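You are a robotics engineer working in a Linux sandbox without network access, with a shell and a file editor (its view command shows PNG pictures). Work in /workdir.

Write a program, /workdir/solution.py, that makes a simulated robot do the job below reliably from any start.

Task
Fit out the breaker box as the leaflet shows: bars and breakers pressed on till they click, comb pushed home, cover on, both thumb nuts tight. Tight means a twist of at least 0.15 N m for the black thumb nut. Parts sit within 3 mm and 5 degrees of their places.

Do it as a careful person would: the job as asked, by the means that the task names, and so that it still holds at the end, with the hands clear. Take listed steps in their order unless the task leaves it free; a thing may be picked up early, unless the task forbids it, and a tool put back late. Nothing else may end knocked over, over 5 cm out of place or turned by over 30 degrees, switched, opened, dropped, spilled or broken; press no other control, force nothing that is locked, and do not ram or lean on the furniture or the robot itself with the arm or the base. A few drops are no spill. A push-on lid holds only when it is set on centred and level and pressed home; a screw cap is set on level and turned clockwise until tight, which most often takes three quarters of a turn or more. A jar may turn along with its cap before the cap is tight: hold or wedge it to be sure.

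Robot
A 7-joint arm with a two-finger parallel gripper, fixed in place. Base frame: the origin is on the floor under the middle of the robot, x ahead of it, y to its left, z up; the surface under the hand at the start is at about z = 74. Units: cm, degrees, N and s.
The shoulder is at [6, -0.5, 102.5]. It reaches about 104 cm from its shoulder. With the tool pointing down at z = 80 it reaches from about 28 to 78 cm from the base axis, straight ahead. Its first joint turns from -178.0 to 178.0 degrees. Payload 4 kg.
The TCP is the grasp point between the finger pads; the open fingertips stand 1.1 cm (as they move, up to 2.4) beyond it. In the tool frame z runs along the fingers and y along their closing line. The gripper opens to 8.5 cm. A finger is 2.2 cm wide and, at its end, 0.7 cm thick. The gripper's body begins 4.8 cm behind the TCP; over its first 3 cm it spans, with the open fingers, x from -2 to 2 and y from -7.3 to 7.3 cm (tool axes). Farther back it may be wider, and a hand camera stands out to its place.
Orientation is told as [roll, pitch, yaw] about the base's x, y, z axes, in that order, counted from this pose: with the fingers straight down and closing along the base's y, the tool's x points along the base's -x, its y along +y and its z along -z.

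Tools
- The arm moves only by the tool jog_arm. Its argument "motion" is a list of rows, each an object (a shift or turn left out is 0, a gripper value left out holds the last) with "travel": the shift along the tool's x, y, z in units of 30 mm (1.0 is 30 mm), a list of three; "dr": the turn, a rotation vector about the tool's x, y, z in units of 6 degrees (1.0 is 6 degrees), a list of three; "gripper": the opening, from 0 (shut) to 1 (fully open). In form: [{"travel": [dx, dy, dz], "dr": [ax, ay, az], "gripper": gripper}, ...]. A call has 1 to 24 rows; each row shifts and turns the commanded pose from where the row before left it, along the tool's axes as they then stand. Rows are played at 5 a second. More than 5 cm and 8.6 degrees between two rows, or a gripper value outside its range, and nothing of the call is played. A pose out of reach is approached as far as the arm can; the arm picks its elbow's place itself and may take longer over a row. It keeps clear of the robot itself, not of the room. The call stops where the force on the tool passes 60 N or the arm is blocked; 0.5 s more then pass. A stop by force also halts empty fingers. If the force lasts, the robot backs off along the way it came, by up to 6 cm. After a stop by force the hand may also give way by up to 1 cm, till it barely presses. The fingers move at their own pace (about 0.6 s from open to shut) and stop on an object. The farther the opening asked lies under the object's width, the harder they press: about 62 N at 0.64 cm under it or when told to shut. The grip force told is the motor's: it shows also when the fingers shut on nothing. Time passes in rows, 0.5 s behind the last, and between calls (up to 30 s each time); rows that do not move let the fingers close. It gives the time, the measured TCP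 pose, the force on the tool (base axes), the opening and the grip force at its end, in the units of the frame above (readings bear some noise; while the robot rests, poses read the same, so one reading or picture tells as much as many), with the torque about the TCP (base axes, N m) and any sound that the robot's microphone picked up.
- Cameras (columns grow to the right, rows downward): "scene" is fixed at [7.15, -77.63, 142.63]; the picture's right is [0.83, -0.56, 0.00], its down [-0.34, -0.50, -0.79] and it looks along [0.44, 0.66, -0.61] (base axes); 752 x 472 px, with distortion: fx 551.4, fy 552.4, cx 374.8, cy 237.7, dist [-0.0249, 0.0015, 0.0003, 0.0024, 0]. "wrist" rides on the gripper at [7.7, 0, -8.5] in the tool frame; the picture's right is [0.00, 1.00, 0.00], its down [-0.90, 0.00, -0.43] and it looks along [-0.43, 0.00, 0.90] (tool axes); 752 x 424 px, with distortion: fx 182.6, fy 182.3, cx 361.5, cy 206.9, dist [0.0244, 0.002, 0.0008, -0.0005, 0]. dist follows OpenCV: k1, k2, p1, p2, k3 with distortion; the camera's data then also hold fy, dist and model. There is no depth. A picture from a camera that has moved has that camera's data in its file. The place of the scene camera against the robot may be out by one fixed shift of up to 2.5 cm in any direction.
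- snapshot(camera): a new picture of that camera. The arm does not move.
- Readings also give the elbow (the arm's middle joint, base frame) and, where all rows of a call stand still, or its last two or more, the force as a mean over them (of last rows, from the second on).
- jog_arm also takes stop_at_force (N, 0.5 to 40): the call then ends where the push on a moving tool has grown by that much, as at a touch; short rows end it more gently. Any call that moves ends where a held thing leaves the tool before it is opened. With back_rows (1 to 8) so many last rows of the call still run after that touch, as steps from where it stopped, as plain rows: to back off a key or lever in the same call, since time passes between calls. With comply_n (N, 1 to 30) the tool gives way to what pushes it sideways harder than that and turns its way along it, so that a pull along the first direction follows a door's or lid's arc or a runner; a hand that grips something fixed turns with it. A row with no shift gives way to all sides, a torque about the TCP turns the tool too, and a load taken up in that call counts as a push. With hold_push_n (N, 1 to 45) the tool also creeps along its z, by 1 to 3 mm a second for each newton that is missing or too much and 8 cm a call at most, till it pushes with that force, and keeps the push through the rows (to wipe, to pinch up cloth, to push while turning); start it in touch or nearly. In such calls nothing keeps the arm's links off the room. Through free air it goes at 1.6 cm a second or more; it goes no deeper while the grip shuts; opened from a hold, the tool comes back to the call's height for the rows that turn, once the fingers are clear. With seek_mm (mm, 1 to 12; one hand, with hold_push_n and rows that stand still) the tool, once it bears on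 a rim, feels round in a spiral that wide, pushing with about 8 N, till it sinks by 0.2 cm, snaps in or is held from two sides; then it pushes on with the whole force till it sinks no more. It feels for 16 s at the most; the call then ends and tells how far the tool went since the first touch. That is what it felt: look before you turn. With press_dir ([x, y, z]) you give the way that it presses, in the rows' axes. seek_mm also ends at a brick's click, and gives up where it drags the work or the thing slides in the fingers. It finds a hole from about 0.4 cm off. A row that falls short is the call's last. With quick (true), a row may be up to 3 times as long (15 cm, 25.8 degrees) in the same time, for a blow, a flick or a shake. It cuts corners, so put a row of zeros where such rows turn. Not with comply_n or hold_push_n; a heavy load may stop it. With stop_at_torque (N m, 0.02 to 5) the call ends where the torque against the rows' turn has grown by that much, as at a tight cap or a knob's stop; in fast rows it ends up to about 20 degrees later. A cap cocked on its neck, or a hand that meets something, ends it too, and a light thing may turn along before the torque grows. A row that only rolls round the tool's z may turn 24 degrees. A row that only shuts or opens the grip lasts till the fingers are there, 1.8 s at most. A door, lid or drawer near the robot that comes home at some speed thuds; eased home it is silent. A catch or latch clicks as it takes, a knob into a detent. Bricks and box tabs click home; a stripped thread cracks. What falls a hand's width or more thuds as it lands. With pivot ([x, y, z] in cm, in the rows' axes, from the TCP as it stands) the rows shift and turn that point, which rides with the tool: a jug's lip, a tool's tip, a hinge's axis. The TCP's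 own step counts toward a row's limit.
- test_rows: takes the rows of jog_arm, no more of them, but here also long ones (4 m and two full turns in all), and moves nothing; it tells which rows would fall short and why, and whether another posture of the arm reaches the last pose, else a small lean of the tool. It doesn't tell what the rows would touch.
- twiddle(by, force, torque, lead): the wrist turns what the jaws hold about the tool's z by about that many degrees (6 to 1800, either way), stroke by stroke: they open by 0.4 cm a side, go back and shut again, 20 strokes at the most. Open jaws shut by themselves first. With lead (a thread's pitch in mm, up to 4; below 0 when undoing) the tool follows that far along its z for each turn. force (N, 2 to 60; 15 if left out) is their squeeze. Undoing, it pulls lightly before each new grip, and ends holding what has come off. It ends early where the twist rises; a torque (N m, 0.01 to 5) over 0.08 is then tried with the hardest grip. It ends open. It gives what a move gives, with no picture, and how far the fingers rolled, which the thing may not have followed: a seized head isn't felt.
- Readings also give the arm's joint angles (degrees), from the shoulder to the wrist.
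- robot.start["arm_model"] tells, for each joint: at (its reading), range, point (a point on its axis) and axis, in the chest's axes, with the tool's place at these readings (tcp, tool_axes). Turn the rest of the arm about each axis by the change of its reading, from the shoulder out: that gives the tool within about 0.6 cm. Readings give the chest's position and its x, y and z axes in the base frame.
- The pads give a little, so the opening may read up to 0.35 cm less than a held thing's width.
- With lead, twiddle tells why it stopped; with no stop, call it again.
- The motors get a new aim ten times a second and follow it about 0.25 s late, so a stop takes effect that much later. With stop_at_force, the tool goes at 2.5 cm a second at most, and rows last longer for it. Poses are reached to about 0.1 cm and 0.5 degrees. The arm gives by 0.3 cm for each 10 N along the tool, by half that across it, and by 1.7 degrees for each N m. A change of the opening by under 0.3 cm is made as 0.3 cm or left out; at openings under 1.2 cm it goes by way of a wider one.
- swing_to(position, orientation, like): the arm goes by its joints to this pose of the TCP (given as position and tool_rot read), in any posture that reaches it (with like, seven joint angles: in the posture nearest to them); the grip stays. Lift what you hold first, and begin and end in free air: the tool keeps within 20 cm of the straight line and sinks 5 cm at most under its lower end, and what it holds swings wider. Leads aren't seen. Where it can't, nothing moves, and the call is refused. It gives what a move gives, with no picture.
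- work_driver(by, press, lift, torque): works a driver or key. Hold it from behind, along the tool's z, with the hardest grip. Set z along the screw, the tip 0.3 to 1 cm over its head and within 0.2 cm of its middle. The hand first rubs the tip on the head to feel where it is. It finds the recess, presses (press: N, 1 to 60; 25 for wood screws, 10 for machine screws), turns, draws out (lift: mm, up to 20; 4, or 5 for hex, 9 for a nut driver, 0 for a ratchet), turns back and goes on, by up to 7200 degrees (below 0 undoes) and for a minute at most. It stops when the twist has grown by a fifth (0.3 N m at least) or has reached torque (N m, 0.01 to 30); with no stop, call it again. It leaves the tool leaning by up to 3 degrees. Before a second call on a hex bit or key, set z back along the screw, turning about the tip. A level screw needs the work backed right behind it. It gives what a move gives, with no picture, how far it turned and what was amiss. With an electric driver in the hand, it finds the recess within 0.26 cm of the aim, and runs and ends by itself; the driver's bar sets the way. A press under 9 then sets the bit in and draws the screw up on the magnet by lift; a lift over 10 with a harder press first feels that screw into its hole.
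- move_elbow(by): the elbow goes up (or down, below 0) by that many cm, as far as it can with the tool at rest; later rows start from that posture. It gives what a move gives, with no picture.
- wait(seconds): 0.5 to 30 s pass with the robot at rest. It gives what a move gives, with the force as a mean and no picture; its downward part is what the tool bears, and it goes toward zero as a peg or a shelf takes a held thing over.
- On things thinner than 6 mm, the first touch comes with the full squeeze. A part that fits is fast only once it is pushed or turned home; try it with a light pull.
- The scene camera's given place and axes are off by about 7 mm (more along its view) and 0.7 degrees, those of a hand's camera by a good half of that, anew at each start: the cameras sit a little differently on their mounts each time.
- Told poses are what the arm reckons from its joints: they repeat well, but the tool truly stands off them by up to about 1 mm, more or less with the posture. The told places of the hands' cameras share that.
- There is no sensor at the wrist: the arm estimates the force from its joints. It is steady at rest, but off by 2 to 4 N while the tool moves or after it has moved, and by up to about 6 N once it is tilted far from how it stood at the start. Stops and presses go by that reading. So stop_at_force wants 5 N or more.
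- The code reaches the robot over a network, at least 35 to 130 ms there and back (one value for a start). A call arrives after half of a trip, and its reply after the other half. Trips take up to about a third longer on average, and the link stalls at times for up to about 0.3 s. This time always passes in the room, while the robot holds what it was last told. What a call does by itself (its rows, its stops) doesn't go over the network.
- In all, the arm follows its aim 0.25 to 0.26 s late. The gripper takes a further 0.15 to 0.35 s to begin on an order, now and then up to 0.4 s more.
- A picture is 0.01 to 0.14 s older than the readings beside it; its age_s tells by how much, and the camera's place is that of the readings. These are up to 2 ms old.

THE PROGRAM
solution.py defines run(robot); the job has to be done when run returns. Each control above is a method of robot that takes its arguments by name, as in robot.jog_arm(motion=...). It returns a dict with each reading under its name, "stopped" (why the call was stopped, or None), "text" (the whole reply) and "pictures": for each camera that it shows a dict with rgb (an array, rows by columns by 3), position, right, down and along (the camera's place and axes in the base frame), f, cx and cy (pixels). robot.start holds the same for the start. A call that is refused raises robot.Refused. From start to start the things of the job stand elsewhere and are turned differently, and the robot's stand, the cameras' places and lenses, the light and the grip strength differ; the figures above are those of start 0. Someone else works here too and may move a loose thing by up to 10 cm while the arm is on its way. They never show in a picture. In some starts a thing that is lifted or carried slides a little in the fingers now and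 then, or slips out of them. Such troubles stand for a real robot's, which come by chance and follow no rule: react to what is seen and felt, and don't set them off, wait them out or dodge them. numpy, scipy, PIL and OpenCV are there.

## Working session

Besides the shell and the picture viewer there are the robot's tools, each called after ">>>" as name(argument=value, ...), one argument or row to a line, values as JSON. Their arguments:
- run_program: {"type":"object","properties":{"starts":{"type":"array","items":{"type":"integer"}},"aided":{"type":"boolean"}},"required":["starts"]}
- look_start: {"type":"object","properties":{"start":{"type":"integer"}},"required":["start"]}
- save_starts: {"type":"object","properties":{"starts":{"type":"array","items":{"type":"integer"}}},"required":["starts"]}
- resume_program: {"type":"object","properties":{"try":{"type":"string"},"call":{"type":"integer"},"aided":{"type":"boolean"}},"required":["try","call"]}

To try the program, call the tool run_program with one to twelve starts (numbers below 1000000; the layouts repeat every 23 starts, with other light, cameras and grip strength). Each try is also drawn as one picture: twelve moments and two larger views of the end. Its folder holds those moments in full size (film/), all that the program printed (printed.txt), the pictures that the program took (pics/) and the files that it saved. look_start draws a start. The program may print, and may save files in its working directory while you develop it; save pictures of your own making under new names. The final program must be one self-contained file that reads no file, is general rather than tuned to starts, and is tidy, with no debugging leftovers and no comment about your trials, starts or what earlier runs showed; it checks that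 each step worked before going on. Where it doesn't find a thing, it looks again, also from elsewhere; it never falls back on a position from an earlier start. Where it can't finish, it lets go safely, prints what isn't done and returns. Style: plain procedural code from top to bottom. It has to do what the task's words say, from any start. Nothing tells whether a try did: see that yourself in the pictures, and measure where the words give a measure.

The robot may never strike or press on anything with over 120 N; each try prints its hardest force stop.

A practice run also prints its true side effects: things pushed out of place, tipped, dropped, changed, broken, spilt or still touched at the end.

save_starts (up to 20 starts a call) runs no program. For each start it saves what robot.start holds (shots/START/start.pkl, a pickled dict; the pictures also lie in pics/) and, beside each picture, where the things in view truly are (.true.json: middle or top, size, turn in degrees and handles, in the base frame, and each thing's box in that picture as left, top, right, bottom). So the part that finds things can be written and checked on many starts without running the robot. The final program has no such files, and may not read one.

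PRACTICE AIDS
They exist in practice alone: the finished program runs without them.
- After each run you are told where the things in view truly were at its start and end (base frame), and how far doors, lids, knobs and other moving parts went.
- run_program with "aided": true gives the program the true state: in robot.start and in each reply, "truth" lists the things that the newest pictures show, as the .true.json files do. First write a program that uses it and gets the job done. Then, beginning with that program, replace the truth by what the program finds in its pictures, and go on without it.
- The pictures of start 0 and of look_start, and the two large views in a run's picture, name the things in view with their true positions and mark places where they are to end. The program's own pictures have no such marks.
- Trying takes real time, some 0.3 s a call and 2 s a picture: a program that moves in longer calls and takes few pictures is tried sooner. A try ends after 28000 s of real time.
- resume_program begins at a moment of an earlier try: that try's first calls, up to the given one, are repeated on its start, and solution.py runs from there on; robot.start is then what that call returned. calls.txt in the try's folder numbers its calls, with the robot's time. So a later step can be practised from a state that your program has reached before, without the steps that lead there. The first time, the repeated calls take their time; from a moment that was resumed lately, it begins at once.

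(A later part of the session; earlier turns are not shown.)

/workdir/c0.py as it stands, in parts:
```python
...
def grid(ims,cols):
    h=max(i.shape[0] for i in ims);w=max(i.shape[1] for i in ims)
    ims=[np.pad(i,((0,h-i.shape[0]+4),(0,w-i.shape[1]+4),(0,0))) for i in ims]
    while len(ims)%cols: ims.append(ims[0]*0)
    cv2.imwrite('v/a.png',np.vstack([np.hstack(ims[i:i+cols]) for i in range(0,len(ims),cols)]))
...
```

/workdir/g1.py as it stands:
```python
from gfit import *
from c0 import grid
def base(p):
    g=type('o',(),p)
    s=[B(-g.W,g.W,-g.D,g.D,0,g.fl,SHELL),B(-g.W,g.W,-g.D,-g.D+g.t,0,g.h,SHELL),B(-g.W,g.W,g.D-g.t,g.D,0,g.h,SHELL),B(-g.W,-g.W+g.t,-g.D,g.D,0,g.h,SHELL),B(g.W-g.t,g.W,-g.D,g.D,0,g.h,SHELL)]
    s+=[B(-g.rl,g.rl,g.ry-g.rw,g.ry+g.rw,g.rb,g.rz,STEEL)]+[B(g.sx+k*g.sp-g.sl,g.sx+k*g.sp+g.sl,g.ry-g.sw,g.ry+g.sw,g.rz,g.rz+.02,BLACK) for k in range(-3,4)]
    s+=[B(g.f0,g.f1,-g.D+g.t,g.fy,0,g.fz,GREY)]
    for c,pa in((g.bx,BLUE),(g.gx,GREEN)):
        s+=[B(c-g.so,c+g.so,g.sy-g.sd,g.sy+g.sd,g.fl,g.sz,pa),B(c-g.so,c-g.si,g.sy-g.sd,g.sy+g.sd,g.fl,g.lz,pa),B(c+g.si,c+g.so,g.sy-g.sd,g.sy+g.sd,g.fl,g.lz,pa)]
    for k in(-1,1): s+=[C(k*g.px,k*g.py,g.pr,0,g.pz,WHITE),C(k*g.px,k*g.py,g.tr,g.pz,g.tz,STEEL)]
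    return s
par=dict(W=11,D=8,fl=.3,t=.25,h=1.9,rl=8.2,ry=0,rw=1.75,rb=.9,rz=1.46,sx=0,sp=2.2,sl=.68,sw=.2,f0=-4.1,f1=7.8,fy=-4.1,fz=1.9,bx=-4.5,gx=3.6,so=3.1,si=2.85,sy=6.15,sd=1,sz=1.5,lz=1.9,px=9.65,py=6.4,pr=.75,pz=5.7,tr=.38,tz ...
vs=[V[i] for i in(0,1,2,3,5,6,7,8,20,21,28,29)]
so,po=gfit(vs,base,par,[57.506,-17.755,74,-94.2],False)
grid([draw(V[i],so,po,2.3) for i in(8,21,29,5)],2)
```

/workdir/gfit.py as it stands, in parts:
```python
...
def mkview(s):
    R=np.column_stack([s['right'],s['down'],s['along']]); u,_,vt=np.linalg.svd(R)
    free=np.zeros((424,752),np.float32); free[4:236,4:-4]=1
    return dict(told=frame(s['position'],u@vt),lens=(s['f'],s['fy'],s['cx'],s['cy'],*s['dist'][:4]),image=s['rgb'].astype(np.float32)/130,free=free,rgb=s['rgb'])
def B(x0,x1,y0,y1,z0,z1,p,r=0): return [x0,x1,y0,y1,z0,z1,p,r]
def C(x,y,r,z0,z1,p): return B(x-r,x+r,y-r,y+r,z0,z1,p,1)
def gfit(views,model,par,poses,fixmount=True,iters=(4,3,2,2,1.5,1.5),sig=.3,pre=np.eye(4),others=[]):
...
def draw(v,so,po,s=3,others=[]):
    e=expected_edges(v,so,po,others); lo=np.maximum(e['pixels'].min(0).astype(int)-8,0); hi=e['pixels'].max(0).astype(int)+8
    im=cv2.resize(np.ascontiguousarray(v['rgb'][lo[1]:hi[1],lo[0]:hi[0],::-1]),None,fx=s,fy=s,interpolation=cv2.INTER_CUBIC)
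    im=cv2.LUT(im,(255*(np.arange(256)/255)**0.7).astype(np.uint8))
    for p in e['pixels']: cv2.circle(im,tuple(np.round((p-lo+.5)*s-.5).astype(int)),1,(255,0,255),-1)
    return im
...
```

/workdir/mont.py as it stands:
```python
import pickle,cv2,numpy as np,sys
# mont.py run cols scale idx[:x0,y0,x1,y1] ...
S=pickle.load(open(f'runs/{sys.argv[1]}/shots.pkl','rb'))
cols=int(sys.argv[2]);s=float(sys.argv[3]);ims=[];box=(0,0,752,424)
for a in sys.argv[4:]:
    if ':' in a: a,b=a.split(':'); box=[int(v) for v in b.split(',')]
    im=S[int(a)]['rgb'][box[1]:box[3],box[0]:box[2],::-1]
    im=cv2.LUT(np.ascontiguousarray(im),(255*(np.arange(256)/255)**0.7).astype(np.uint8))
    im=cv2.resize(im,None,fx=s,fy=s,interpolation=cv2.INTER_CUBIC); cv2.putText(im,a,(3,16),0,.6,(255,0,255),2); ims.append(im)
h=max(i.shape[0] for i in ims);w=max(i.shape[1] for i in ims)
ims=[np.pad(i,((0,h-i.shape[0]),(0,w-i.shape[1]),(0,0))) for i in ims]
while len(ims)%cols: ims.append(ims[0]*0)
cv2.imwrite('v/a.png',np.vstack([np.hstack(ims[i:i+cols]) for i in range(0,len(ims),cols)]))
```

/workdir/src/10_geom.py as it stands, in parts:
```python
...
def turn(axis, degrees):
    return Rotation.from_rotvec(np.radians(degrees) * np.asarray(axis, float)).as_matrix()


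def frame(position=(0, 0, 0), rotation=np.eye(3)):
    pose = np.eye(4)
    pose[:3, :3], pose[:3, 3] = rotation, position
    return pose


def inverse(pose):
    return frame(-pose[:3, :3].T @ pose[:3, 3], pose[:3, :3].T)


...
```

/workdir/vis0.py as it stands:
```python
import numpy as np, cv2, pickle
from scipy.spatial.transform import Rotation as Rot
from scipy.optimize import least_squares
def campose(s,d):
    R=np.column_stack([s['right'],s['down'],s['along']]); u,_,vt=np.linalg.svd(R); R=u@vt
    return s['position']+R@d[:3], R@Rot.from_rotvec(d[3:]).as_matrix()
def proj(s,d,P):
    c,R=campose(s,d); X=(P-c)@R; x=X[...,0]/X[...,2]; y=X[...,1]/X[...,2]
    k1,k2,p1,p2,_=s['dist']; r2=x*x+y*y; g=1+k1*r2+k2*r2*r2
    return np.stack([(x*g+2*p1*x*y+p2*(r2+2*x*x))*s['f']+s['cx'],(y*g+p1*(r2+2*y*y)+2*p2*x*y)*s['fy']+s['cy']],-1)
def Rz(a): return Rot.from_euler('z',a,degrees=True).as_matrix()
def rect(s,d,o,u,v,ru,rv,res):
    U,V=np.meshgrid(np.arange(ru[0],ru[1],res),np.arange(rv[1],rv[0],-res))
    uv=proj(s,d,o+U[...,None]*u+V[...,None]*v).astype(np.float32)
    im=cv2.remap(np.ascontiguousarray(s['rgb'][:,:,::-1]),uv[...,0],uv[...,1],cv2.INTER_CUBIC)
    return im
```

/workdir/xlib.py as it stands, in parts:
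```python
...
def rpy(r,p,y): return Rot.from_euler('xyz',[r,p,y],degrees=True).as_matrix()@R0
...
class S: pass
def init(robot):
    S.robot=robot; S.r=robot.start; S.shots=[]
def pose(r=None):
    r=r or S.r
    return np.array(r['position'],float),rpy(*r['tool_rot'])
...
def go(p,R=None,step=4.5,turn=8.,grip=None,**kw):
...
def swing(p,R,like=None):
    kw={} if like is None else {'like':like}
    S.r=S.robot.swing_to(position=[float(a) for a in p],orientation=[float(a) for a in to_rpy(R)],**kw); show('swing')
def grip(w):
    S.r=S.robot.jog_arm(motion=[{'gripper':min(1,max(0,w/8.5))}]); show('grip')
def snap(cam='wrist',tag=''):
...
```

View /workdir/v/a.png

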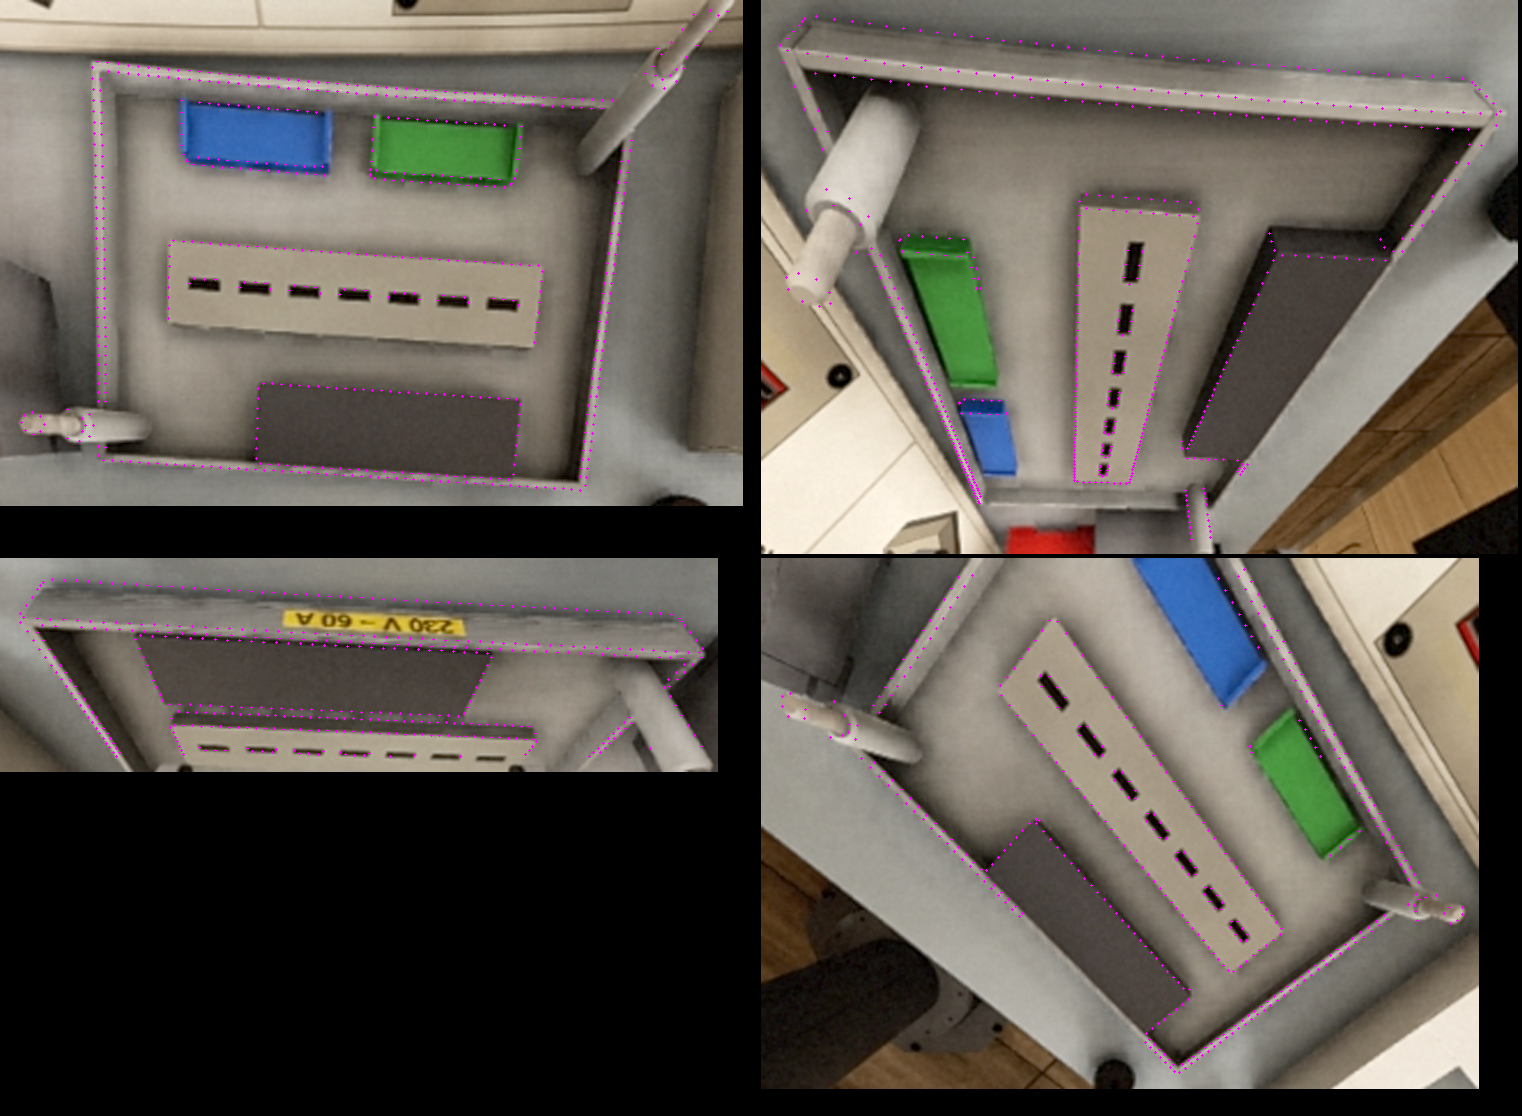

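```bash
cd /workdir; export OMP_NUM_THREADS=1 OPENBLAS_NUM_THREADS=1; cat > g2.py <<'E'
from gfit import *
from c0 import grid
src=open('g1.py').read(); exec(src[src.index('def base'):src.index('par=dict')])
fix=dict(W=11,D=8,sp=2.2,sx=0,ry=0,rz=1.55,fl=.8,rb=.8)
par=dict(t=.3,h=2,rl=8.2,rw=1.75,sl=.7,sw=.23,f0=-3.96,f1=7.6,fy=-4.13,fz=2.2,bx=-4.5,gx=3.5,so=3.1,si=2.85,sy=6.3,sd=1.05,sz=1.3,lz=1.6,px=9.7,py=6.4,pr=.6,pz=5.5,tr=.33,tz=7.55)
vs=[V[i] for i in(0,1,2,3,5,6,7,8,20,21,28,29)]
so,po=gfit(vs,lambda p:base({**p,**fix}),par,[57.5,-17.77,73.97,-93.9],False,iters=(2,1.5,1.5,1.5))
ims=[]
def brk(pa,lv):
  def f(p):
    g=type('o',(),p); w=g.w
    return [B(-w,w,-4,-g.n,0,g.nz,pa),B(-w,w,g.n,4,0,g.nz,pa),B(-w,w,-g.sy,4,g.nz,g.sh,pa),B(-w,w,-4,0,g.nz,g.s0,pa),B(-w,w,-4,0,g.s1,g.sh,pa),B(-w,w,g.n0,g.n1,g.sh,g.top,pa),
     B(-g.pw,g.pw,g.p0,g.p1,g.top,g.top+.03,BLACK),B(-g.lw,g.lw,g.l0,g.l1,g.top,g.lz,lv)]
  return f
par=dict(w=1.78,n=1.8,nz=.6,sy=3.15,sh=4.5,s0=1.6,s1=2.1,n0=-2.25,n1=2.25,top=6.4,pw=1.55,p0=-1.75,p1=.05,lw=1.5,l0=-1.6,l1=-.8,lz=7.1)
so,po=gfit([V[i] for i in(9,10,11,12,13,19,26,27)],brk(CREAM,BLUE),par,[61.62,9.83,74,-82]); ims+=[draw(V[19],so,po,2.5)]
so,po=gfit([V[i] for i in(7,8,9,10,11,20,27,28)],brk(RED,BLACK),par,[61.92,2.43,74,-86]); ims+=[draw(V[9],so,po,2.5)]
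par.update(w=.88,pw=.65,lw=.55)
so,po=gfit([V[i] for i in(11,12,13,15,18,25,26)],brk(GREY,BLACK),par,[51.62,22.13,74,-92]); ims+=[draw(V[12],so,po,2.5)]
so,po=gfit([V[i] for i in(9,10,11,12,26,27,28)],brk(WHITE,BLACK),par,[49.72,12.13,74,-96]); ims+=[draw(V[11],so,po,2.5)]
def bar(p):
    g=type('o',(),p)
    return [B(-g.l,g.l,-.7,.7,0,g.h,BLUE),B(-g.bl,g.bl,-g.bw,g.bw,g.h,g.bh,BRASS)]
so,po=gfit([V[i] for i in(13,14,15,16,17,18,25)],bar,dict(l=2.8,h=1.4,bl=2.6,bw=.4,bh=2.2),[62.42,33.35,74,179],pre=frame([0,1.1,.7],turn(X,90))); ims+=[draw(V[16],so,po,3)]
def comb(p):
    g=type('o',(),p)
    return [B(-g.l,g.l,-g.w,g.w,0,g.h,ORANGE)]+[B((k-2.5)*g.p-g.tw,(k-2.5)*g.p+g.tw,g.w,g.ty,g.t0,g.t1,ORANGE) for k in range(6)]
so,po=gfit([V[i] for i in(12,13,14,15,18,25,26)],comb,dict(l=5.5,w=.65,h=1.6,p=1.8,tw=.25,ty=1.45,t0=.5,t1=.7),[49.54,29.35,74,-12]); ims+=[draw(V[18],so,po,2)]
def cover(p):
    g=type('o',(),p)
    return [B(-11,11,-8,-g.wy,0,g.h,WHITE),B(-11,11,g.wy,8,0,g.h,WHITE),B(-11,-g.wx,-8,8,0,g.h,WHITE),B(g.wx,11,-8,8,0,g.h,WHITE),B(-g.hx,g.hx,g.h0,g.h1,g.h,g.hz,WHITE)]+[C(k*g.px,k*g.py,g.r,g.h,g.h+.02,BLACK) for k in(-1,1)]
so,po=gfit([V[i] for i in(22,23,24,8,7,5,6)],cover,dict(wy=2.35,wx=7.35,h=4,hx=4.5,h0=3.3,h1=4.5,hz=5.5,px=9.7,py=6.4,r=.38),[58.42,-44.95,74,-90]); ims+=[draw(V[23],so,po,2)]
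so,po=gfit([V[i] for i in(24,29,8,7,22,21)],lambda p:[C(0,0,p['r'],0,p['h'],BLACK)],dict(r=1.2,h=1.4),[47.12,-33.15,74,0]); ims+=[draw(V[24],so,po,4)]
grid(ims,4)
E
time python3 g2.py
```

```text
t=0.298 h=1.981 rl=8.185 rw=1.744 sl=0.689 sw=0.235 f0=-3.961 f1=7.612 fy=-4.145 fz=2.192 bx=-4.591 gx=3.335 so=3.115? si=3.123 sy=6.402 sd=1.154 sz=1.292 lz=1.495 px=9.679 py=6.394 pr=0.607 pz=5.553 tr=0.345 tz=7.580
pose [ 57.488 -17.774  73.966 -93.931] rms 0.22
mount [-0.0869, 0.1275, 0.1443] [-0.301, 0.031, 0.146] view offs [0.031 0.019 0.017]
w=1.757 n=1.784? nz=0.618 sy=3.072 sh=4.509 s0=1.562 s1=2.050 n0=-2.237 n1=2.247 top=6.415 pw=1.575 p0=-1.687 p1=0.103 lw=1.402 l0=-1.483 l1=-0.689 lz=7.090
pose [ 61.587   9.816  74.129 -81.883] rms 0.22
w=1.744 n=1.852? nz=0.679 sy=3.102? sh=4.524 s0=1.775? s1=2.057? n0=-2.248 n1=2.254 top=6.442 pw=1.577 p0=-1.707 p1=0.093 lw=1.437 l0=-1.448 l1=-0.793 lz=7.175
pose [ 61.909   2.37   74.02  -86.68 ] rms 0.23
w=0.840 n=1.801? nz=-0.048 sy=3.093? sh=4.519 s0=1.577 s1=2.046 n0=-2.263 n1=2.225 top=6.400 pw=0.716 p0=-1.712 p1=0.096 lw=0.584? l0=-1.600? l1=-0.719 lz=7.064?
pose [ 51.566  22.094  74.111 -91.856] rms 0.24
w=0.844 n=1.779 nz=0.611 sy=3.051? sh=4.537 s0=1.621 s1=2.083 n0=-2.229 n1=2.244 top=6.457 pw=0.655 p0=-1.691 p1=0.105 lw=0.557 l0=-1.457 l1=-0.734? lz=7.152
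pose [ 49.699  12.149  74.135 -96.464] rms 0.23
l=2.773 h=1.332 bl=2.560 bw=0.388 bh=2.294
pose [ 62.341  33.25   74.231 179.168] rms 0.3
l=5.458 w=0.603 h=1.666 p=1.852 tw=0.288 ty=1.415 t0=0.549? t1=0.706
pose [ 49.486  29.315  74.036 -12.319] rms 0.3
wy=2.329 wx=7.409 h=3.958 hx=4.397 h0=3.276 h1=4.423 hz=5.750? px=9.657 py=6.380 r=0.360
pose [ 58.361 -45.018  74.161 -90.174] rms 0.2
r=1.268 h=1.538
pose [ 4.7084e+01 -3.3221e+01  7.4002e+01  6.0000e-03] rms 0.26
real	0m17.886s
user	0m17.522s
sys	0m0.340s
```

View /workdir/v/a.png

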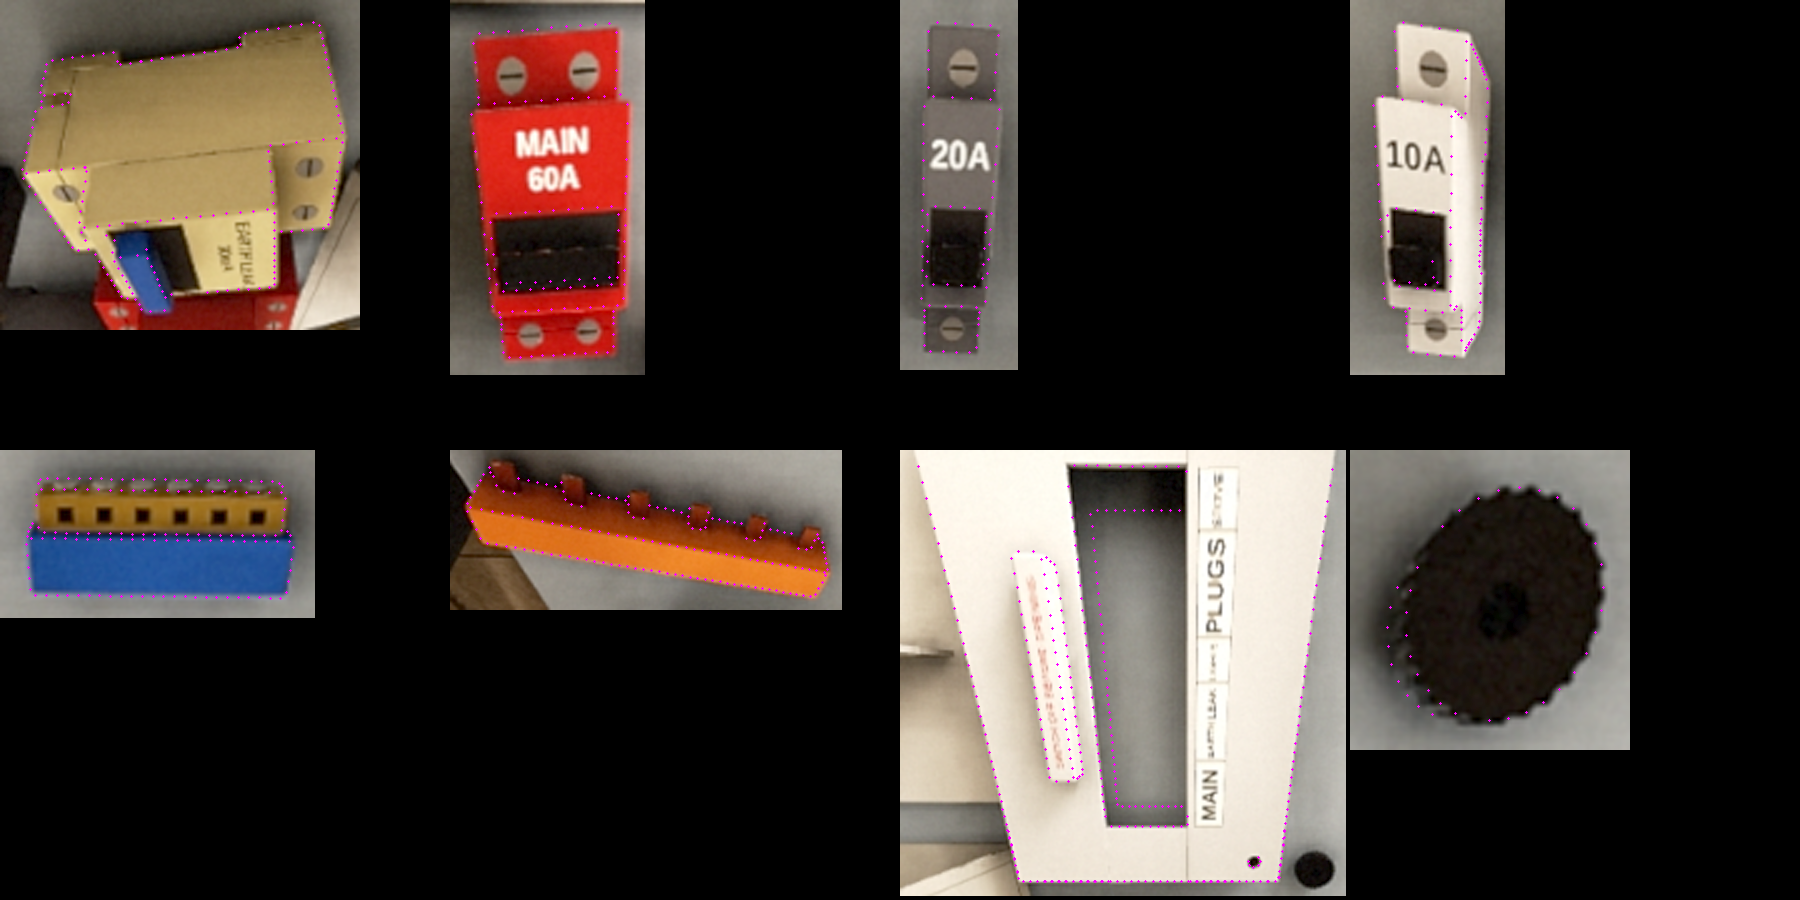

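```bash
cd /workdir
cat >> xlib.py <<'E'
def Rz(a): return Rot.from_euler('z',a,degrees=True).as_matrix()
def tip(w): return 1.1+np.sqrt(5.75**2-(3.7-(8.54-w)/2)**2)-4.4
def txt():
    print('   ',' | '.join(l for l in S.r['text'].split('\n') if l.split(':')[0] not in('chest position','chest axes','elbow','joint angles',"joints allow a turn about the tool's z of",'truth'))[:700])
def tr(names):
    r=S.robot.snapshot(camera='scene')
    print('  truth',[(t['name'],t['centre'],t['yaw'],t['tilt']) for t in r['truth'] if any(n in t['name'] for n in names)])
def exact(p,R,n=2):
    go(p,R)
    for i in range(n):
        q,Q=pose(); e=np.array(p)-q; a=np.degrees(Rot.from_matrix(R@Q.T).as_rotvec()); print('  err',e.round(2),a.round(2))
        go(p,R)
    q,Q=pose(); e=np.array(p)-q; a=np.degrees(Rot.from_matrix(R@Q.T).as_rotvec()); print('  err',e.round(2),a.round(2))
E
cat > body.py <<'E'
def run(robot):
    init(robot)
    B=np.array([57.49,-17.77,74]);RB=Rz(-93.9)
    swing([50,0,105],rpy(0,0,180))
    def put(o,yaw,x,off):
        R=rpy(0,0,yaw+360); Ro=Rz(yaw)
        g=np.array([off,0,4.7+tip(4.5)])
        p=np.array([*o,74])+Ro@g
        go(p+[0,0,10],R,grip=6.2/8.5); exact(p+[0,0,3],R); exact(p,R,1); grip(0); txt(); go(p+[0,0,10]); snap(tag='held')
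        R=rpy(0,0,-93.9); p=B+RB@(g+[x,0,.95])
        go(p+[0,0,9],R); exact(p+[0,0,1.5],R); snap(tag='above')
        go(p+[0,0,.6],R); txt()
        for i in range(12):
            S.r=robot.jog_arm(motion=[{'travel':[0,0,.15/3]},{},{}]); print('dz',(pose()[0]-p).round(2),end=''); txt()
            if abs(S.r['force'][2])>40: break
        go(p+[0,0,.05],R); txt(); grip(6); txt(); go(p+[0,0,8],R); snap(tag='after'); tr(['red','base','leak'])
    put((61.91,2.37),-86.7,-5.4,0)
    put((61.59,9.82),-81.9,-1.8,0)
E
cat xlib.py body.py > solution.py
```

```text
(no output)
```

>>> run_program(
  starts=[0],
  aided=true,
)

```text
start 0: the program ran to its end; ended at 74 s after 65 calls; force stops 0; side effects: none; picture: runs/006_start0/film.png
truly, at the start (base frame, cm): breaker box base middle [57.6, -17.8, 77.8], turned -94.0 degrees; orange comb busbar middle [49.7, 29.7, 74.8], turned -12.0 degrees; breaker box cover middle [58.5, -45.0, 76.7], turned -90.0 degrees; red main switch middle [62.0, 2.4, 77.5], turned -86.0 degrees; earth leakage unit middle [61.7, 9.8, 77.5], turned -82.0 degrees; white breaker middle [49.8, 12.1, 77.5], turned -96.0 degrees; grey breaker middle [54.5, -3.2, 77.5], turned -84.0 degrees; grey breaker middle [51.7, 22.1, 77.5], turned -92.0 degrees; black breaker middle [50.9, 5.8, 77.5], turned -90.0 degrees; blue neutral bar middle [62.5, 33.3, 74.7], turned 179.0 degrees; green earth bar middle [60.8, 22.9, 74.7], turned -112.0 degrees; black thumb nut middle [45.4, -26.1, 74.7], turned 73.0 degrees; black thumb nut middle [47.2, -33.2, 74.7], turned 113.0 degrees; leaflet middle [77.6, 31.0, 87.3], turned 90.0 degrees
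truly, at the end (base frame, cm): breaker box base middle [57.6, -17.8, 77.8], turned -94.0 degrees; orange comb busbar middle [49.7, 29.7, 74.8], turned -12.0 degrees; breaker box cover middle [58.5, -45.0, 76.7], turned -90.0 degrees; red main switch middle [58.2, -8.7, 78.3], turned -94.0 degrees; earth leakage unit middle [57.8, -14.8, 78.3], turned -93.0 degrees; white breaker middle [49.8, 12.1, 77.5], turned -96.0 degrees; grey breaker middle [54.5, -3.2, 77.5], turned -84.0 degrees; grey breaker middle [51.7, 22.1, 77.5], turned -92.0 degrees; black breaker middle [50.9, 5.8, 77.5], turned -90.0 degrees; blue neutral bar middle [62.5, 33.3, 74.7], turned 179.0 degrees; green earth bar middle [60.8, 22.9, 74.7], turned -112.0 degrees; black thumb nut middle [45.4, -26.1, 74.7], turned 73.0 degrees; black thumb nut middle [47.2, -33.2, 74.7], turned 113.0 degrees; leaflet middle [77.4, -14.0, 87.3], turned -90.0 degrees
.7] | force: [-0.9, 0.1, 3.0] | mean force: [-0.98, 0.1, 2.8] | ft_torque: [-0.08, 0.02, 0.2] | grip_width: 4.51 | grip_force: 61.1
dz [ 0.06 -0.05  0.04]    time_s: 63.0 | position: [57.67, -16.02, 81.89] | tool_rot: [0.0, -0.1, -93.7] | force: [-2.2, 0.5, 6.4] | mean force: [-2.2, 0.5, 6.41] | ft_torque: [-0.09, 0.01, 0.19] | grip_width: 4.51 | grip_force: 61.4
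dz [ 0.06 -0.05  0.04]    time_s: 64.2 | position: [57.67, -16.02, 81.89] | tool_rot: [0.0, -0.1, -93.7] | force: [-2.9, 0.7, 8.0] | mean force: [-2.77, 0.67, 8.17] | ft_torque: [-0.1, 0.02, 0.19] | grip_width: 4.51 | grip_force: 60.9
dz [ 0.06 -0.05  0.04]    time_s: 65.3 | position: [57.67, -16.02, 81.89] | tool_rot: [0.1, -0.1, -93.7] | force: [-3.8, 1.0, 11.6] | mean force: [-3.95, 1.02, 11.55] | ft_torque: [-0.07, 0.07, 0.2] | grip_width: 4.51 | grip_force: 61.9
dz [ 0.07 -0.05  0.04]    time_s: 66.5 | position: [57.68, -16.02, 81.89] | tool_rot: [0.1, -0.1, -93.7] | force: [-4.5, 1.2, 13.0] | mean force: [-4.48, 1.21, 13.17] | ft_torque: [-0.08, 0.06, 0.2] | grip_width: 4.51 | grip_force: 61.6
dz [ 0.07 -0.05  0.03]    time_s: 67.7 | position: [57.68, -16.02, 81.88] | tool_rot: [0.1, -0.2, -93.7] | force: [-4.4, 0.5, 16.7] | mean force: [-3.7, 0.69, 16.08] | ft_torque: [-0.08, 0.08, 0.15] | grip_width: 4.51 | grip_force: 61.5
dz [ 0.08 -0.05  0.03]    time_s: 68.8 | position: [57.69, -16.02, 81.88] | tool_rot: [0.1, -0.2, -93.7] | force: [-5.2, -0.1, 16.5] | mean force: [-4.74, 0.21, 16.87] | ft_torque: [-0.05, -0.04, 0.09] | grip_width: 4.51 | grip_force: 61.7
dz [ 0.1  -0.06  0.04]    time_s: 70.0 | position: [57.71, -16.03, 81.89] | tool_rot: [0.0, -0.2, -93.8] | force: [-5.4, 0.6, 20.9] | mean force: [-5.14, 0.23, 20.86] | ft_torque: [0.0, 0.14, 0.07] | grip_width: 4.51 | grip_force: 61.9
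    time_s: 70.8 | position: [57.71, -16.03, 81.88] | tool_rot: [0.0, -0.3, -93.8] | force: [-4.1, 0.7, 22.5] | ft_torque: [-0.14, 0.22, 0.12] | grip_width: 4.51 | grip_force: 61.5
grip t 73.2 p [57.67, -16.0, 81.89] r [0.1, -0.4, -93.8] F [0.5, -0.7, -0.1] g 5.98 0.1 q [-11.0, 44.5, 10.7, 84.6, -9.1, 51.6, 110.5] stop None [] {}
    time_s: 73.2 | position: [57.67, -16.0, 81.89] | tool_rot: [0.1, -0.4, -93.8] | force: [0.5, -0.7, -0.1] | mean force: [0.35, -0.66, 0.06] | ft_torque: [0.02, 0.11, 0.13] | grip_width: 5.98 | grip_force: 0.1
  truth [('breaker box base', [57.6, -17.8, 77.8], -94.0, 0), ('red main switch', [58.2, -8.7, 78.3], -94.0, 4), ('earth leakage unit', [57.8, -14.8, 78.3], -93.0, 0)]
```

```bash
cd /workdir; sed -e 's/ | mean force: [^|]*//; s/time_s: //; s/position: //; s/tool_rot: //; s/grip_width/w/; s/grip_force/gf/; s/ft_torque/T/' runs/006_start0/printed.txt | cut -c1-220 | head -42; python3 mont.py 006_start0 3 1.3 0:180,0,560,330 1 2 3 4 5
```

```text
swing t 7.5 p [50.04, 0.01, 105.03] r [0.2, -0.1, -179.9] F [-0.7, 1.4, -0.2] g 8.5 0.1 q [26.0, 20.3, 37.4, 84.4, -12.1, 79.6, 12.1] stop None [] {}
  err [ 0.01  0.07 -0.01] [0.3  0.02 0.1 ]
  err [ 0.02 -0.03  0.02] [0.2  0.01 0.1 ]
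  err [ 0.03 -0.01  0.03] [-0.22  0.29 -0.4 ]
  err [-0.07  0.05 -1.16] [-0.25 -0.82  0.1 ]
  err [-0.18  0.    0.5 ] [-0.06  1.1   0.2 ]
grip t 16.1 p [62.1, 2.38, 80.42] r [1.0, 0.0, -86.9] F [-0.9, -0.1, 11.4] g 6.54 47.6 q [8.3, 47.6, 10.8, 81.4, -10.2, 51.0, 98.4] stop None [] {}
    16.1 | [62.1, 2.38, 80.42] | [1.0, 0.0, -86.9] | force: [-0.9, -0.1, 11.4]| T: [-0.04, -0.14, 0.2] | w: 6.54 | gf: 47.6
  err [-0.    0.08  0.05] [-0.09  0.11 -0.1 ]
  err [-0.05 -0.03 -0.01] [-0.09  0.11 -0.1 ]
  err [ 0.05  0.03 -0.04] [0.  0.  0.4]
    22.2 | [57.79, -12.39, 82.4] | [0.0, -0.1, -93.8] | force: [0.3, -0.3, -0.7] | T: [0.02, 0.04, 0.05] | w: 6.54 | gf: 46.4
dz [ 0.02 -0.01  0.4 ]    23.4 | [57.88, -12.39, 82.25] | [0.0, -0.1, -93.8] | force: [0.3, -0.6, -1.9]| T: [0.01, 0.06, 0.01] | w: 6.54 | gf: 46.9
dz [-0.01  0.    0.24]    24.5 | [57.85, -12.38, 82.09] | [0.0, -0.1, -93.8] | force: [0.3, 0.0, -1.1]| T: [-0.07, 0.02, -0.06] | w: 6.54 | gf: 45.6
dz [ 0.   -0.02  0.08]    25.7 | [57.86, -12.4, 81.93] | [0.0, -0.1, -93.8] | force: [-0.6, 0.5, -0.4]| T: [-0.18, -0.1, -0.04] | w: 6.51 | gf: 46.8
dz [ 0.02 -0.02 -0.02]    26.9 | [57.88, -12.4, 81.83] | [0.0, -0.1, -93.8] | force: [-0.3, -0.2, 1.3]| T: [-0.03, -0.09, -0.01] | w: 6.51 | gf: 46.4
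dz [ 0.05 -0.02 -0.04]    28.0 | [57.91, -12.4, 81.81] | [0.0, -0.1, -93.8] | force: [-0.1, 0.2, 3.9]| T: [-0.05, -0.07, 0.01] | w: 6.54 | gf: 46.1
dz [ 0.05 -0.02 -0.05]    29.2 | [57.91, -12.4, 81.8] | [0.2, 0.0, -93.8] | force: [0.5, -0.4, 5.3]| T: [-0.05, -0.07, 0.0] | w: 6.54 | gf: 46.9
dz [ 0.07 -0.04 -0.06]    30.3 | [57.93, -12.42, 81.79] | [0.2, 0.0, -93.8] | force: [0.0, -0.3, 8.3]| T: [-0.02, -0.03, -0.01] | w: 6.54 | gf: 47.1
dz [ 0.11 -0.03 -0.09]    31.5 | [57.97, -12.41, 81.76] | [0.1, 0.0, -93.8] | force: [-0.5, 0.1, 10.2]| T: [-0.03, 0.02, -0.01] | w: 6.54 | gf: 47.4
dz [ 0.15 -0.01 -0.12]    32.7 | [58.01, -12.39, 81.73] | [0.0, 0.0, -93.8] | force: [-0.9, 0.0, 11.8]| T: [0.01, 0.06, 0.03] | w: 6.54 | gf: 47.6
dz [ 0.17 -0.03 -0.14]    33.8 | [58.03, -12.41, 81.71] | [0.1, 0.1, -93.7] | force: [-0.8, 0.6, 13.7]| T: [0.07, 0.09, 0.01] | w: 6.54 | gf: 47.6
dz [ 0.19 -0.02 -0.16]    35.0 | [58.05, -12.4, 81.69] | [0.2, 0.0, -93.7] | force: [-0.4, 0.6, 15.9]| T: [0.04, 0.1, 0.02] | w: 6.61 | gf: 48.2
dz [ 0.23 -0.03 -0.2 ]    36.1 | [58.09, -12.41, 81.65] | [0.2, 0.1, -93.7] | force: [-0.6, 0.5, 17.4]| T: [0.05, 0.09, 0.01] | w: 6.61 | gf: 49.7
    36.9 | [58.06, -12.41, 81.67] | [0.1, 0.0, -93.8] | force: [2.6, -0.9, 12.9] | T: [0.2, -0.08, -0.07] | w: 6.61 | gf: 47.9
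grip t 39.0 p [57.96, -12.4, 81.77] r [-0.1, -0.1, -93.8] F [-1.2, 0.1, 1.8] g 6.54 27.2 q [-6.5, 44.2, 12.1, 85.9, -10.7, 51.2, 108.1] stop None [] {}
    39.0 | [57.96, -12.4, 81.77] | [-0.1, -0.1, -93.8] | force: [-1.2, 0.1, 1.8]| T: [-0.13, -0.09, 0.03] | w: 6.54 | gf: 27.2
go t 40.0 p [57.58, -12.33, 88.97] r [-0.2, -0.1, -93.8] F [0.1, 0.9, -0.4] g 5.88 0.0 q [-6.2, 38.1, 12.4, 82.4, -8.6, 60.6, 106.5] stop stopped in row 2: the held thing left the tool; the commanded pose is now the meas
  truth [('breaker box base', [57.6, -17.8, 77.8], -94.0, 0), ('red main switch', [59.3, -12.1, 78.6], -82.0, 7), ('earth leakage unit', [61.7, 9.8, 77.5], -82.0, 0)]
  err [-0.08 -0.01 -0.05] [-0.31  0.06  0.1 ]
  err [0.04 0.01 0.05] [-0.31  0.06  0.  ]
  err [ 0.04 -0.01  0.05] [ 0.37  0.25 -0.  ]
  err [-0.07 -0.05 -0.07] [ 0.03 -0.2   0.  ]
  err [-0.01  0.08 -0.02] [ 0.13 -0.18  0.  ]
grip t 48.1 p [61.58, 9.78, 80.96] r [-0.2, -0.1, -81.9] F [0.0, 0.3, 2.3] g 4.48 61.5 q [14.3, 48.0, 8.1, 78.8, -7.4, 53.9, 93.6] stop None [] {}
    48.1 | [61.58, 9.78, 80.96] | [-0.2, -0.1, -81.9] | force: [0.0, 0.3, 2.3]| T: [-0.06, 0.05, 0.1] | w: 4.48 | gf: 61.5
  err [-0.29 -0.24 -0.33] [ 0.33  0.48 -0.  ]
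  err [0.22 0.21 0.26] [-0.32 -0.28  0.3 ]
  err [0.06 0.09 0.1 ] [-0.09  0.11 -0.2 ]
    56.0 | [57.71, -16.06, 83.04] | [-0.6, -0.1, -93.7] | force: [-2.1, -0.9, 8.3] | T: [0.04, 0.52, 0.06] | w: 4.51 | gf: 61.5
dz [ 0.1  -0.09  1.19]    57.2 | [57.71, -16.06, 83.04] | [-0.6, -0.2, -93.7] | force: [-1.7, -0.5, 10.9]| T: [0.03, 0.61, 0.06] | w: 4.51 | gf: 61.3
dz [ 0.11 -0.09  1.19]    58.4 | [57.72, -16.06, 83.04] | [-0.6, -0.2, -93.7] | force: [-1.7, -0.5, 12.4]| T: [0.02, 0.68, 0.04] | w: 4.51 | gf: 61.8
```

View /workdir/v/a.png

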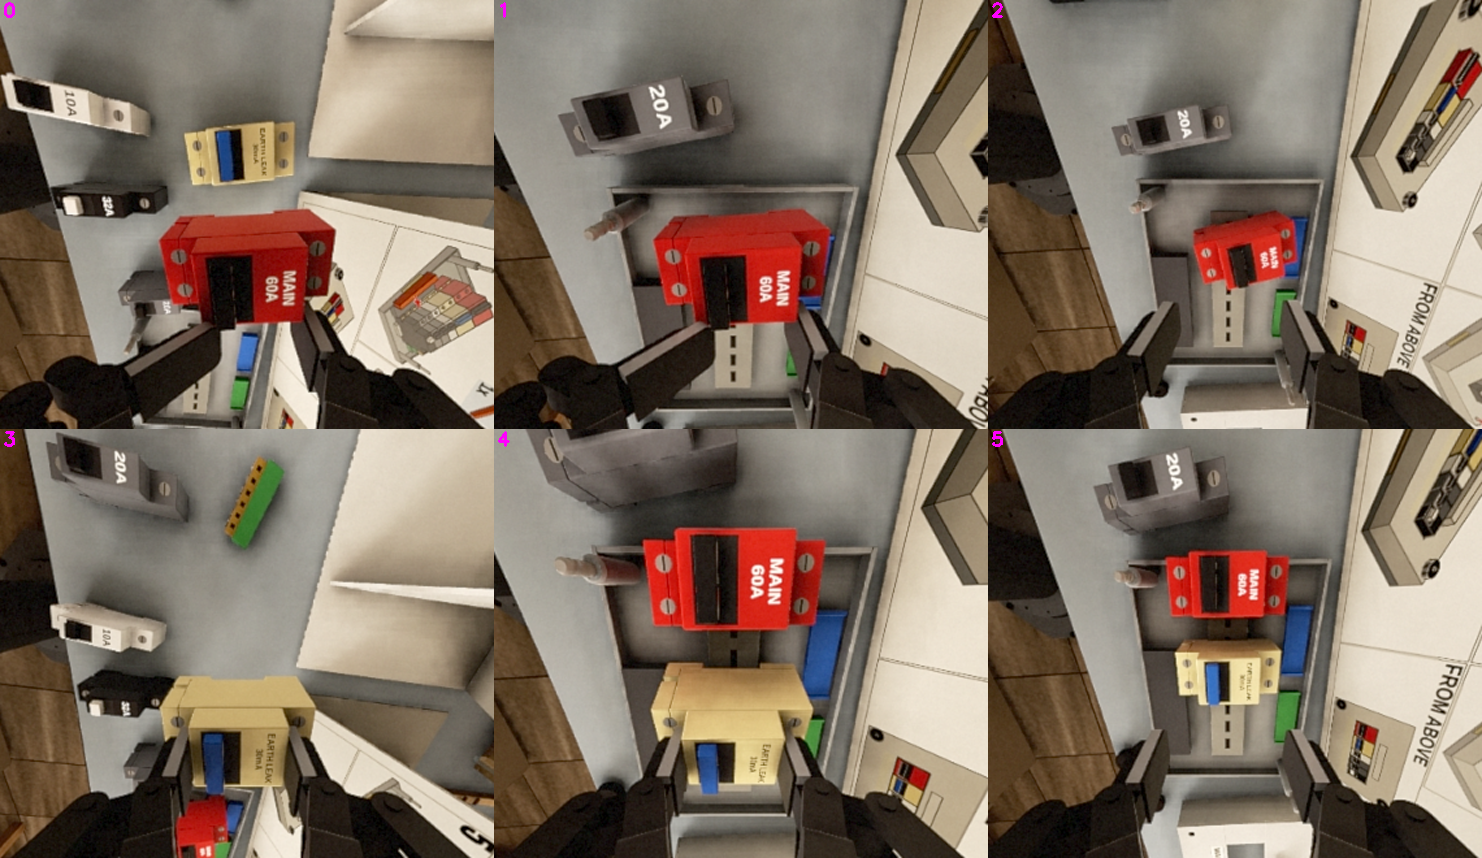

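```bash
cd /workdir; ls runs/006_start0/film; cut -c1-150 runs/006_start0/calls.txt | head -12; python3 - <<'E'
import cv2,glob,numpy as np
f=sorted(glob.glob('runs/006_start0/film/*'))
ims=[cv2.imread(a) for a in f[:4]]; print(ims[0].shape)
cv2.imwrite('v/a.png',np.vstack([np.hstack(ims[:2]),np.hstack(ims[2:4])]))
E
```

```text
00_0s.png
01_7s.png
02_19s.png
03_25s.png
04_30s.png
05_40s.png
06_45s.png
07_57s.png
08_63s.png
09_69s.png
10_74s.png
11_74s.png
1 7.5 s swing_to
2 10.4 s jog_arm
3 11.4 s jog_arm
4 12.2 s jog_arm
5 12.9 s jog_arm
6 13.7 s jog_arm
7 15.2 s jog_arm
8 16.1 s jog_arm
9 17.4 s jog_arm
10 17.5 s snapshot
11 18.9 s jog_arm
12 19.8 s jog_arm
(400, 640, 3)
```

View /workdir/v/a.png

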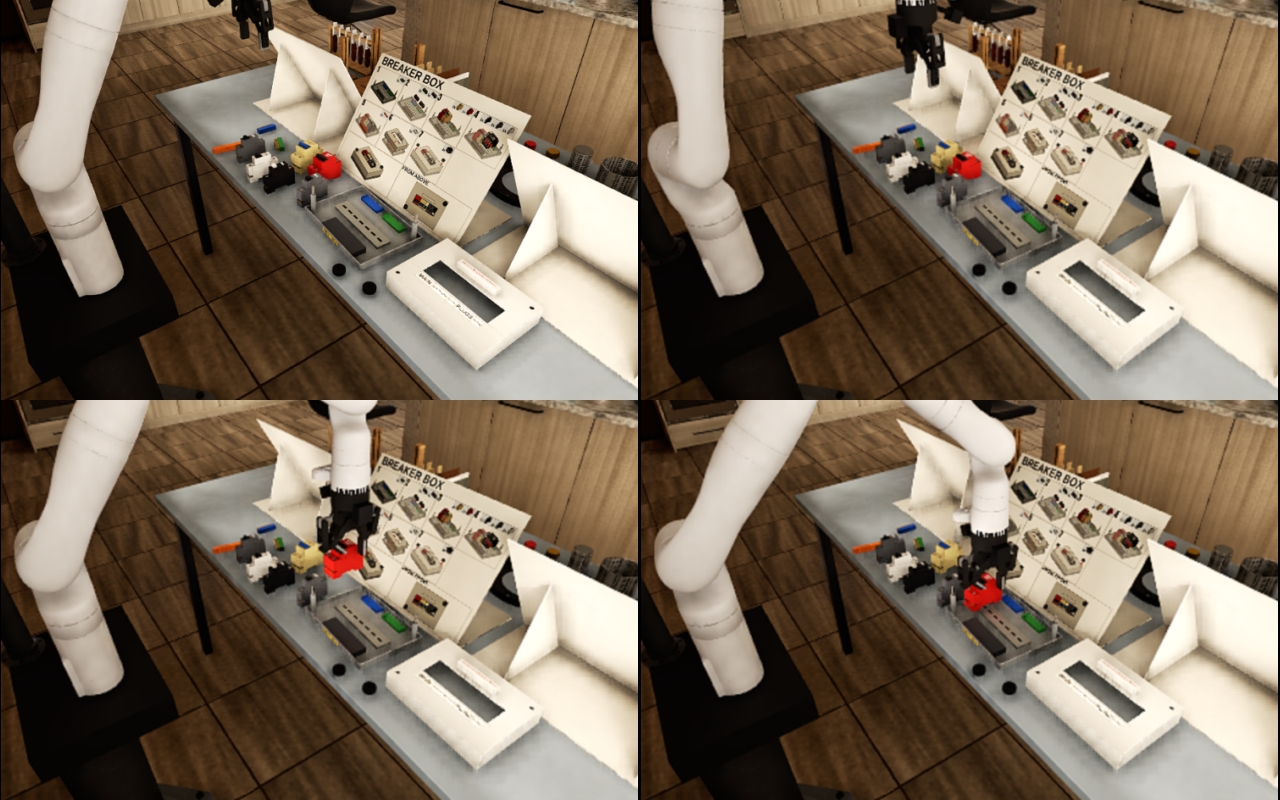

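```bash
cd /workdir; export OMP_NUM_THREADS=1 OPENBLAS_NUM_THREADS=1; cat > g3.py <<'E'
from gfit import *
from c0 import grid
import xlib
S=pickle.load(open('runs/006_start0/shots.pkl','rb')); V=[mkview(s) for s in S]
src=open('g2.py').read(); exec(src[src.index('def brk'):src.index('par=dict(w=1.78')])
par=dict(w=1.78,n=1.8,nz=.6,sy=3.1,sh=4.5,s0=1.6,s1=2.05,n0=-2.25,n1=2.25,top=6.4,pw=1.58,p0=-1.7,p1=.1,lw=1.42,l0=-1.5,l1=-.7,lz=7.1)
so=np.array(brk(RED,BLACK)(par)); ims=[]
for i in(0,3,4):
    s=S[i]; print(s['r_position'],s['r_tool_rot'],s['position'])
    V[i]['free'][:]=1
    T=frame(s['r_position'],xlib.rpy(*s['r_tool_rot']))
    print((inverse(T)@V[i]['told']).round(3))
    po=T@inverse(frame([0,0,6.9],xlib.R0)); ims.append(draw(V[i],so,po,2.5))
grid(ims,3)
E
python3 g3.py
```

```text
[61.76, 2.42, 90.25] [0.4, -0.2, -86.9] [61.21 10.05 98.79]
[[ 1.000e-03 -9.030e-01 -4.310e-01  7.619e+00]
 [ 1.000e+00  1.000e-03  1.000e-03 -7.700e-02]
 [-0.000e+00 -4.310e-01  9.030e-01 -8.567e+00]
 [ 0.000e+00  0.000e+00  0.000e+00  1.000e+00]]
[61.47, 9.78, 90.78] [-0.2, -0.1, -81.9] [60.37 17.36 99.33]
[[ 0.000e+00 -9.030e-01 -4.300e-01  7.644e+00]
 [ 1.000e+00 -0.000e+00  1.000e-03 -5.100e-02]
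 [-1.000e-03 -4.300e-01  9.030e-01 -8.563e+00]
 [ 0.000e+00  0.000e+00  0.000e+00  1.000e+00]]
[57.55, -16.06, 83.25] [0.1, 0.1, -93.7] [57.96 -8.45 91.8 ]
[[ 1.000e-03 -9.020e-01 -4.310e-01  7.636e+00]
 [ 1.000e+00  1.000e-03  1.000e-03 -6.700e-02]
 [-1.000e-03 -4.310e-01  9.020e-01 -8.537e+00]
 [ 0.000e+00  0.000e+00  0.000e+00  1.000e+00]]
```

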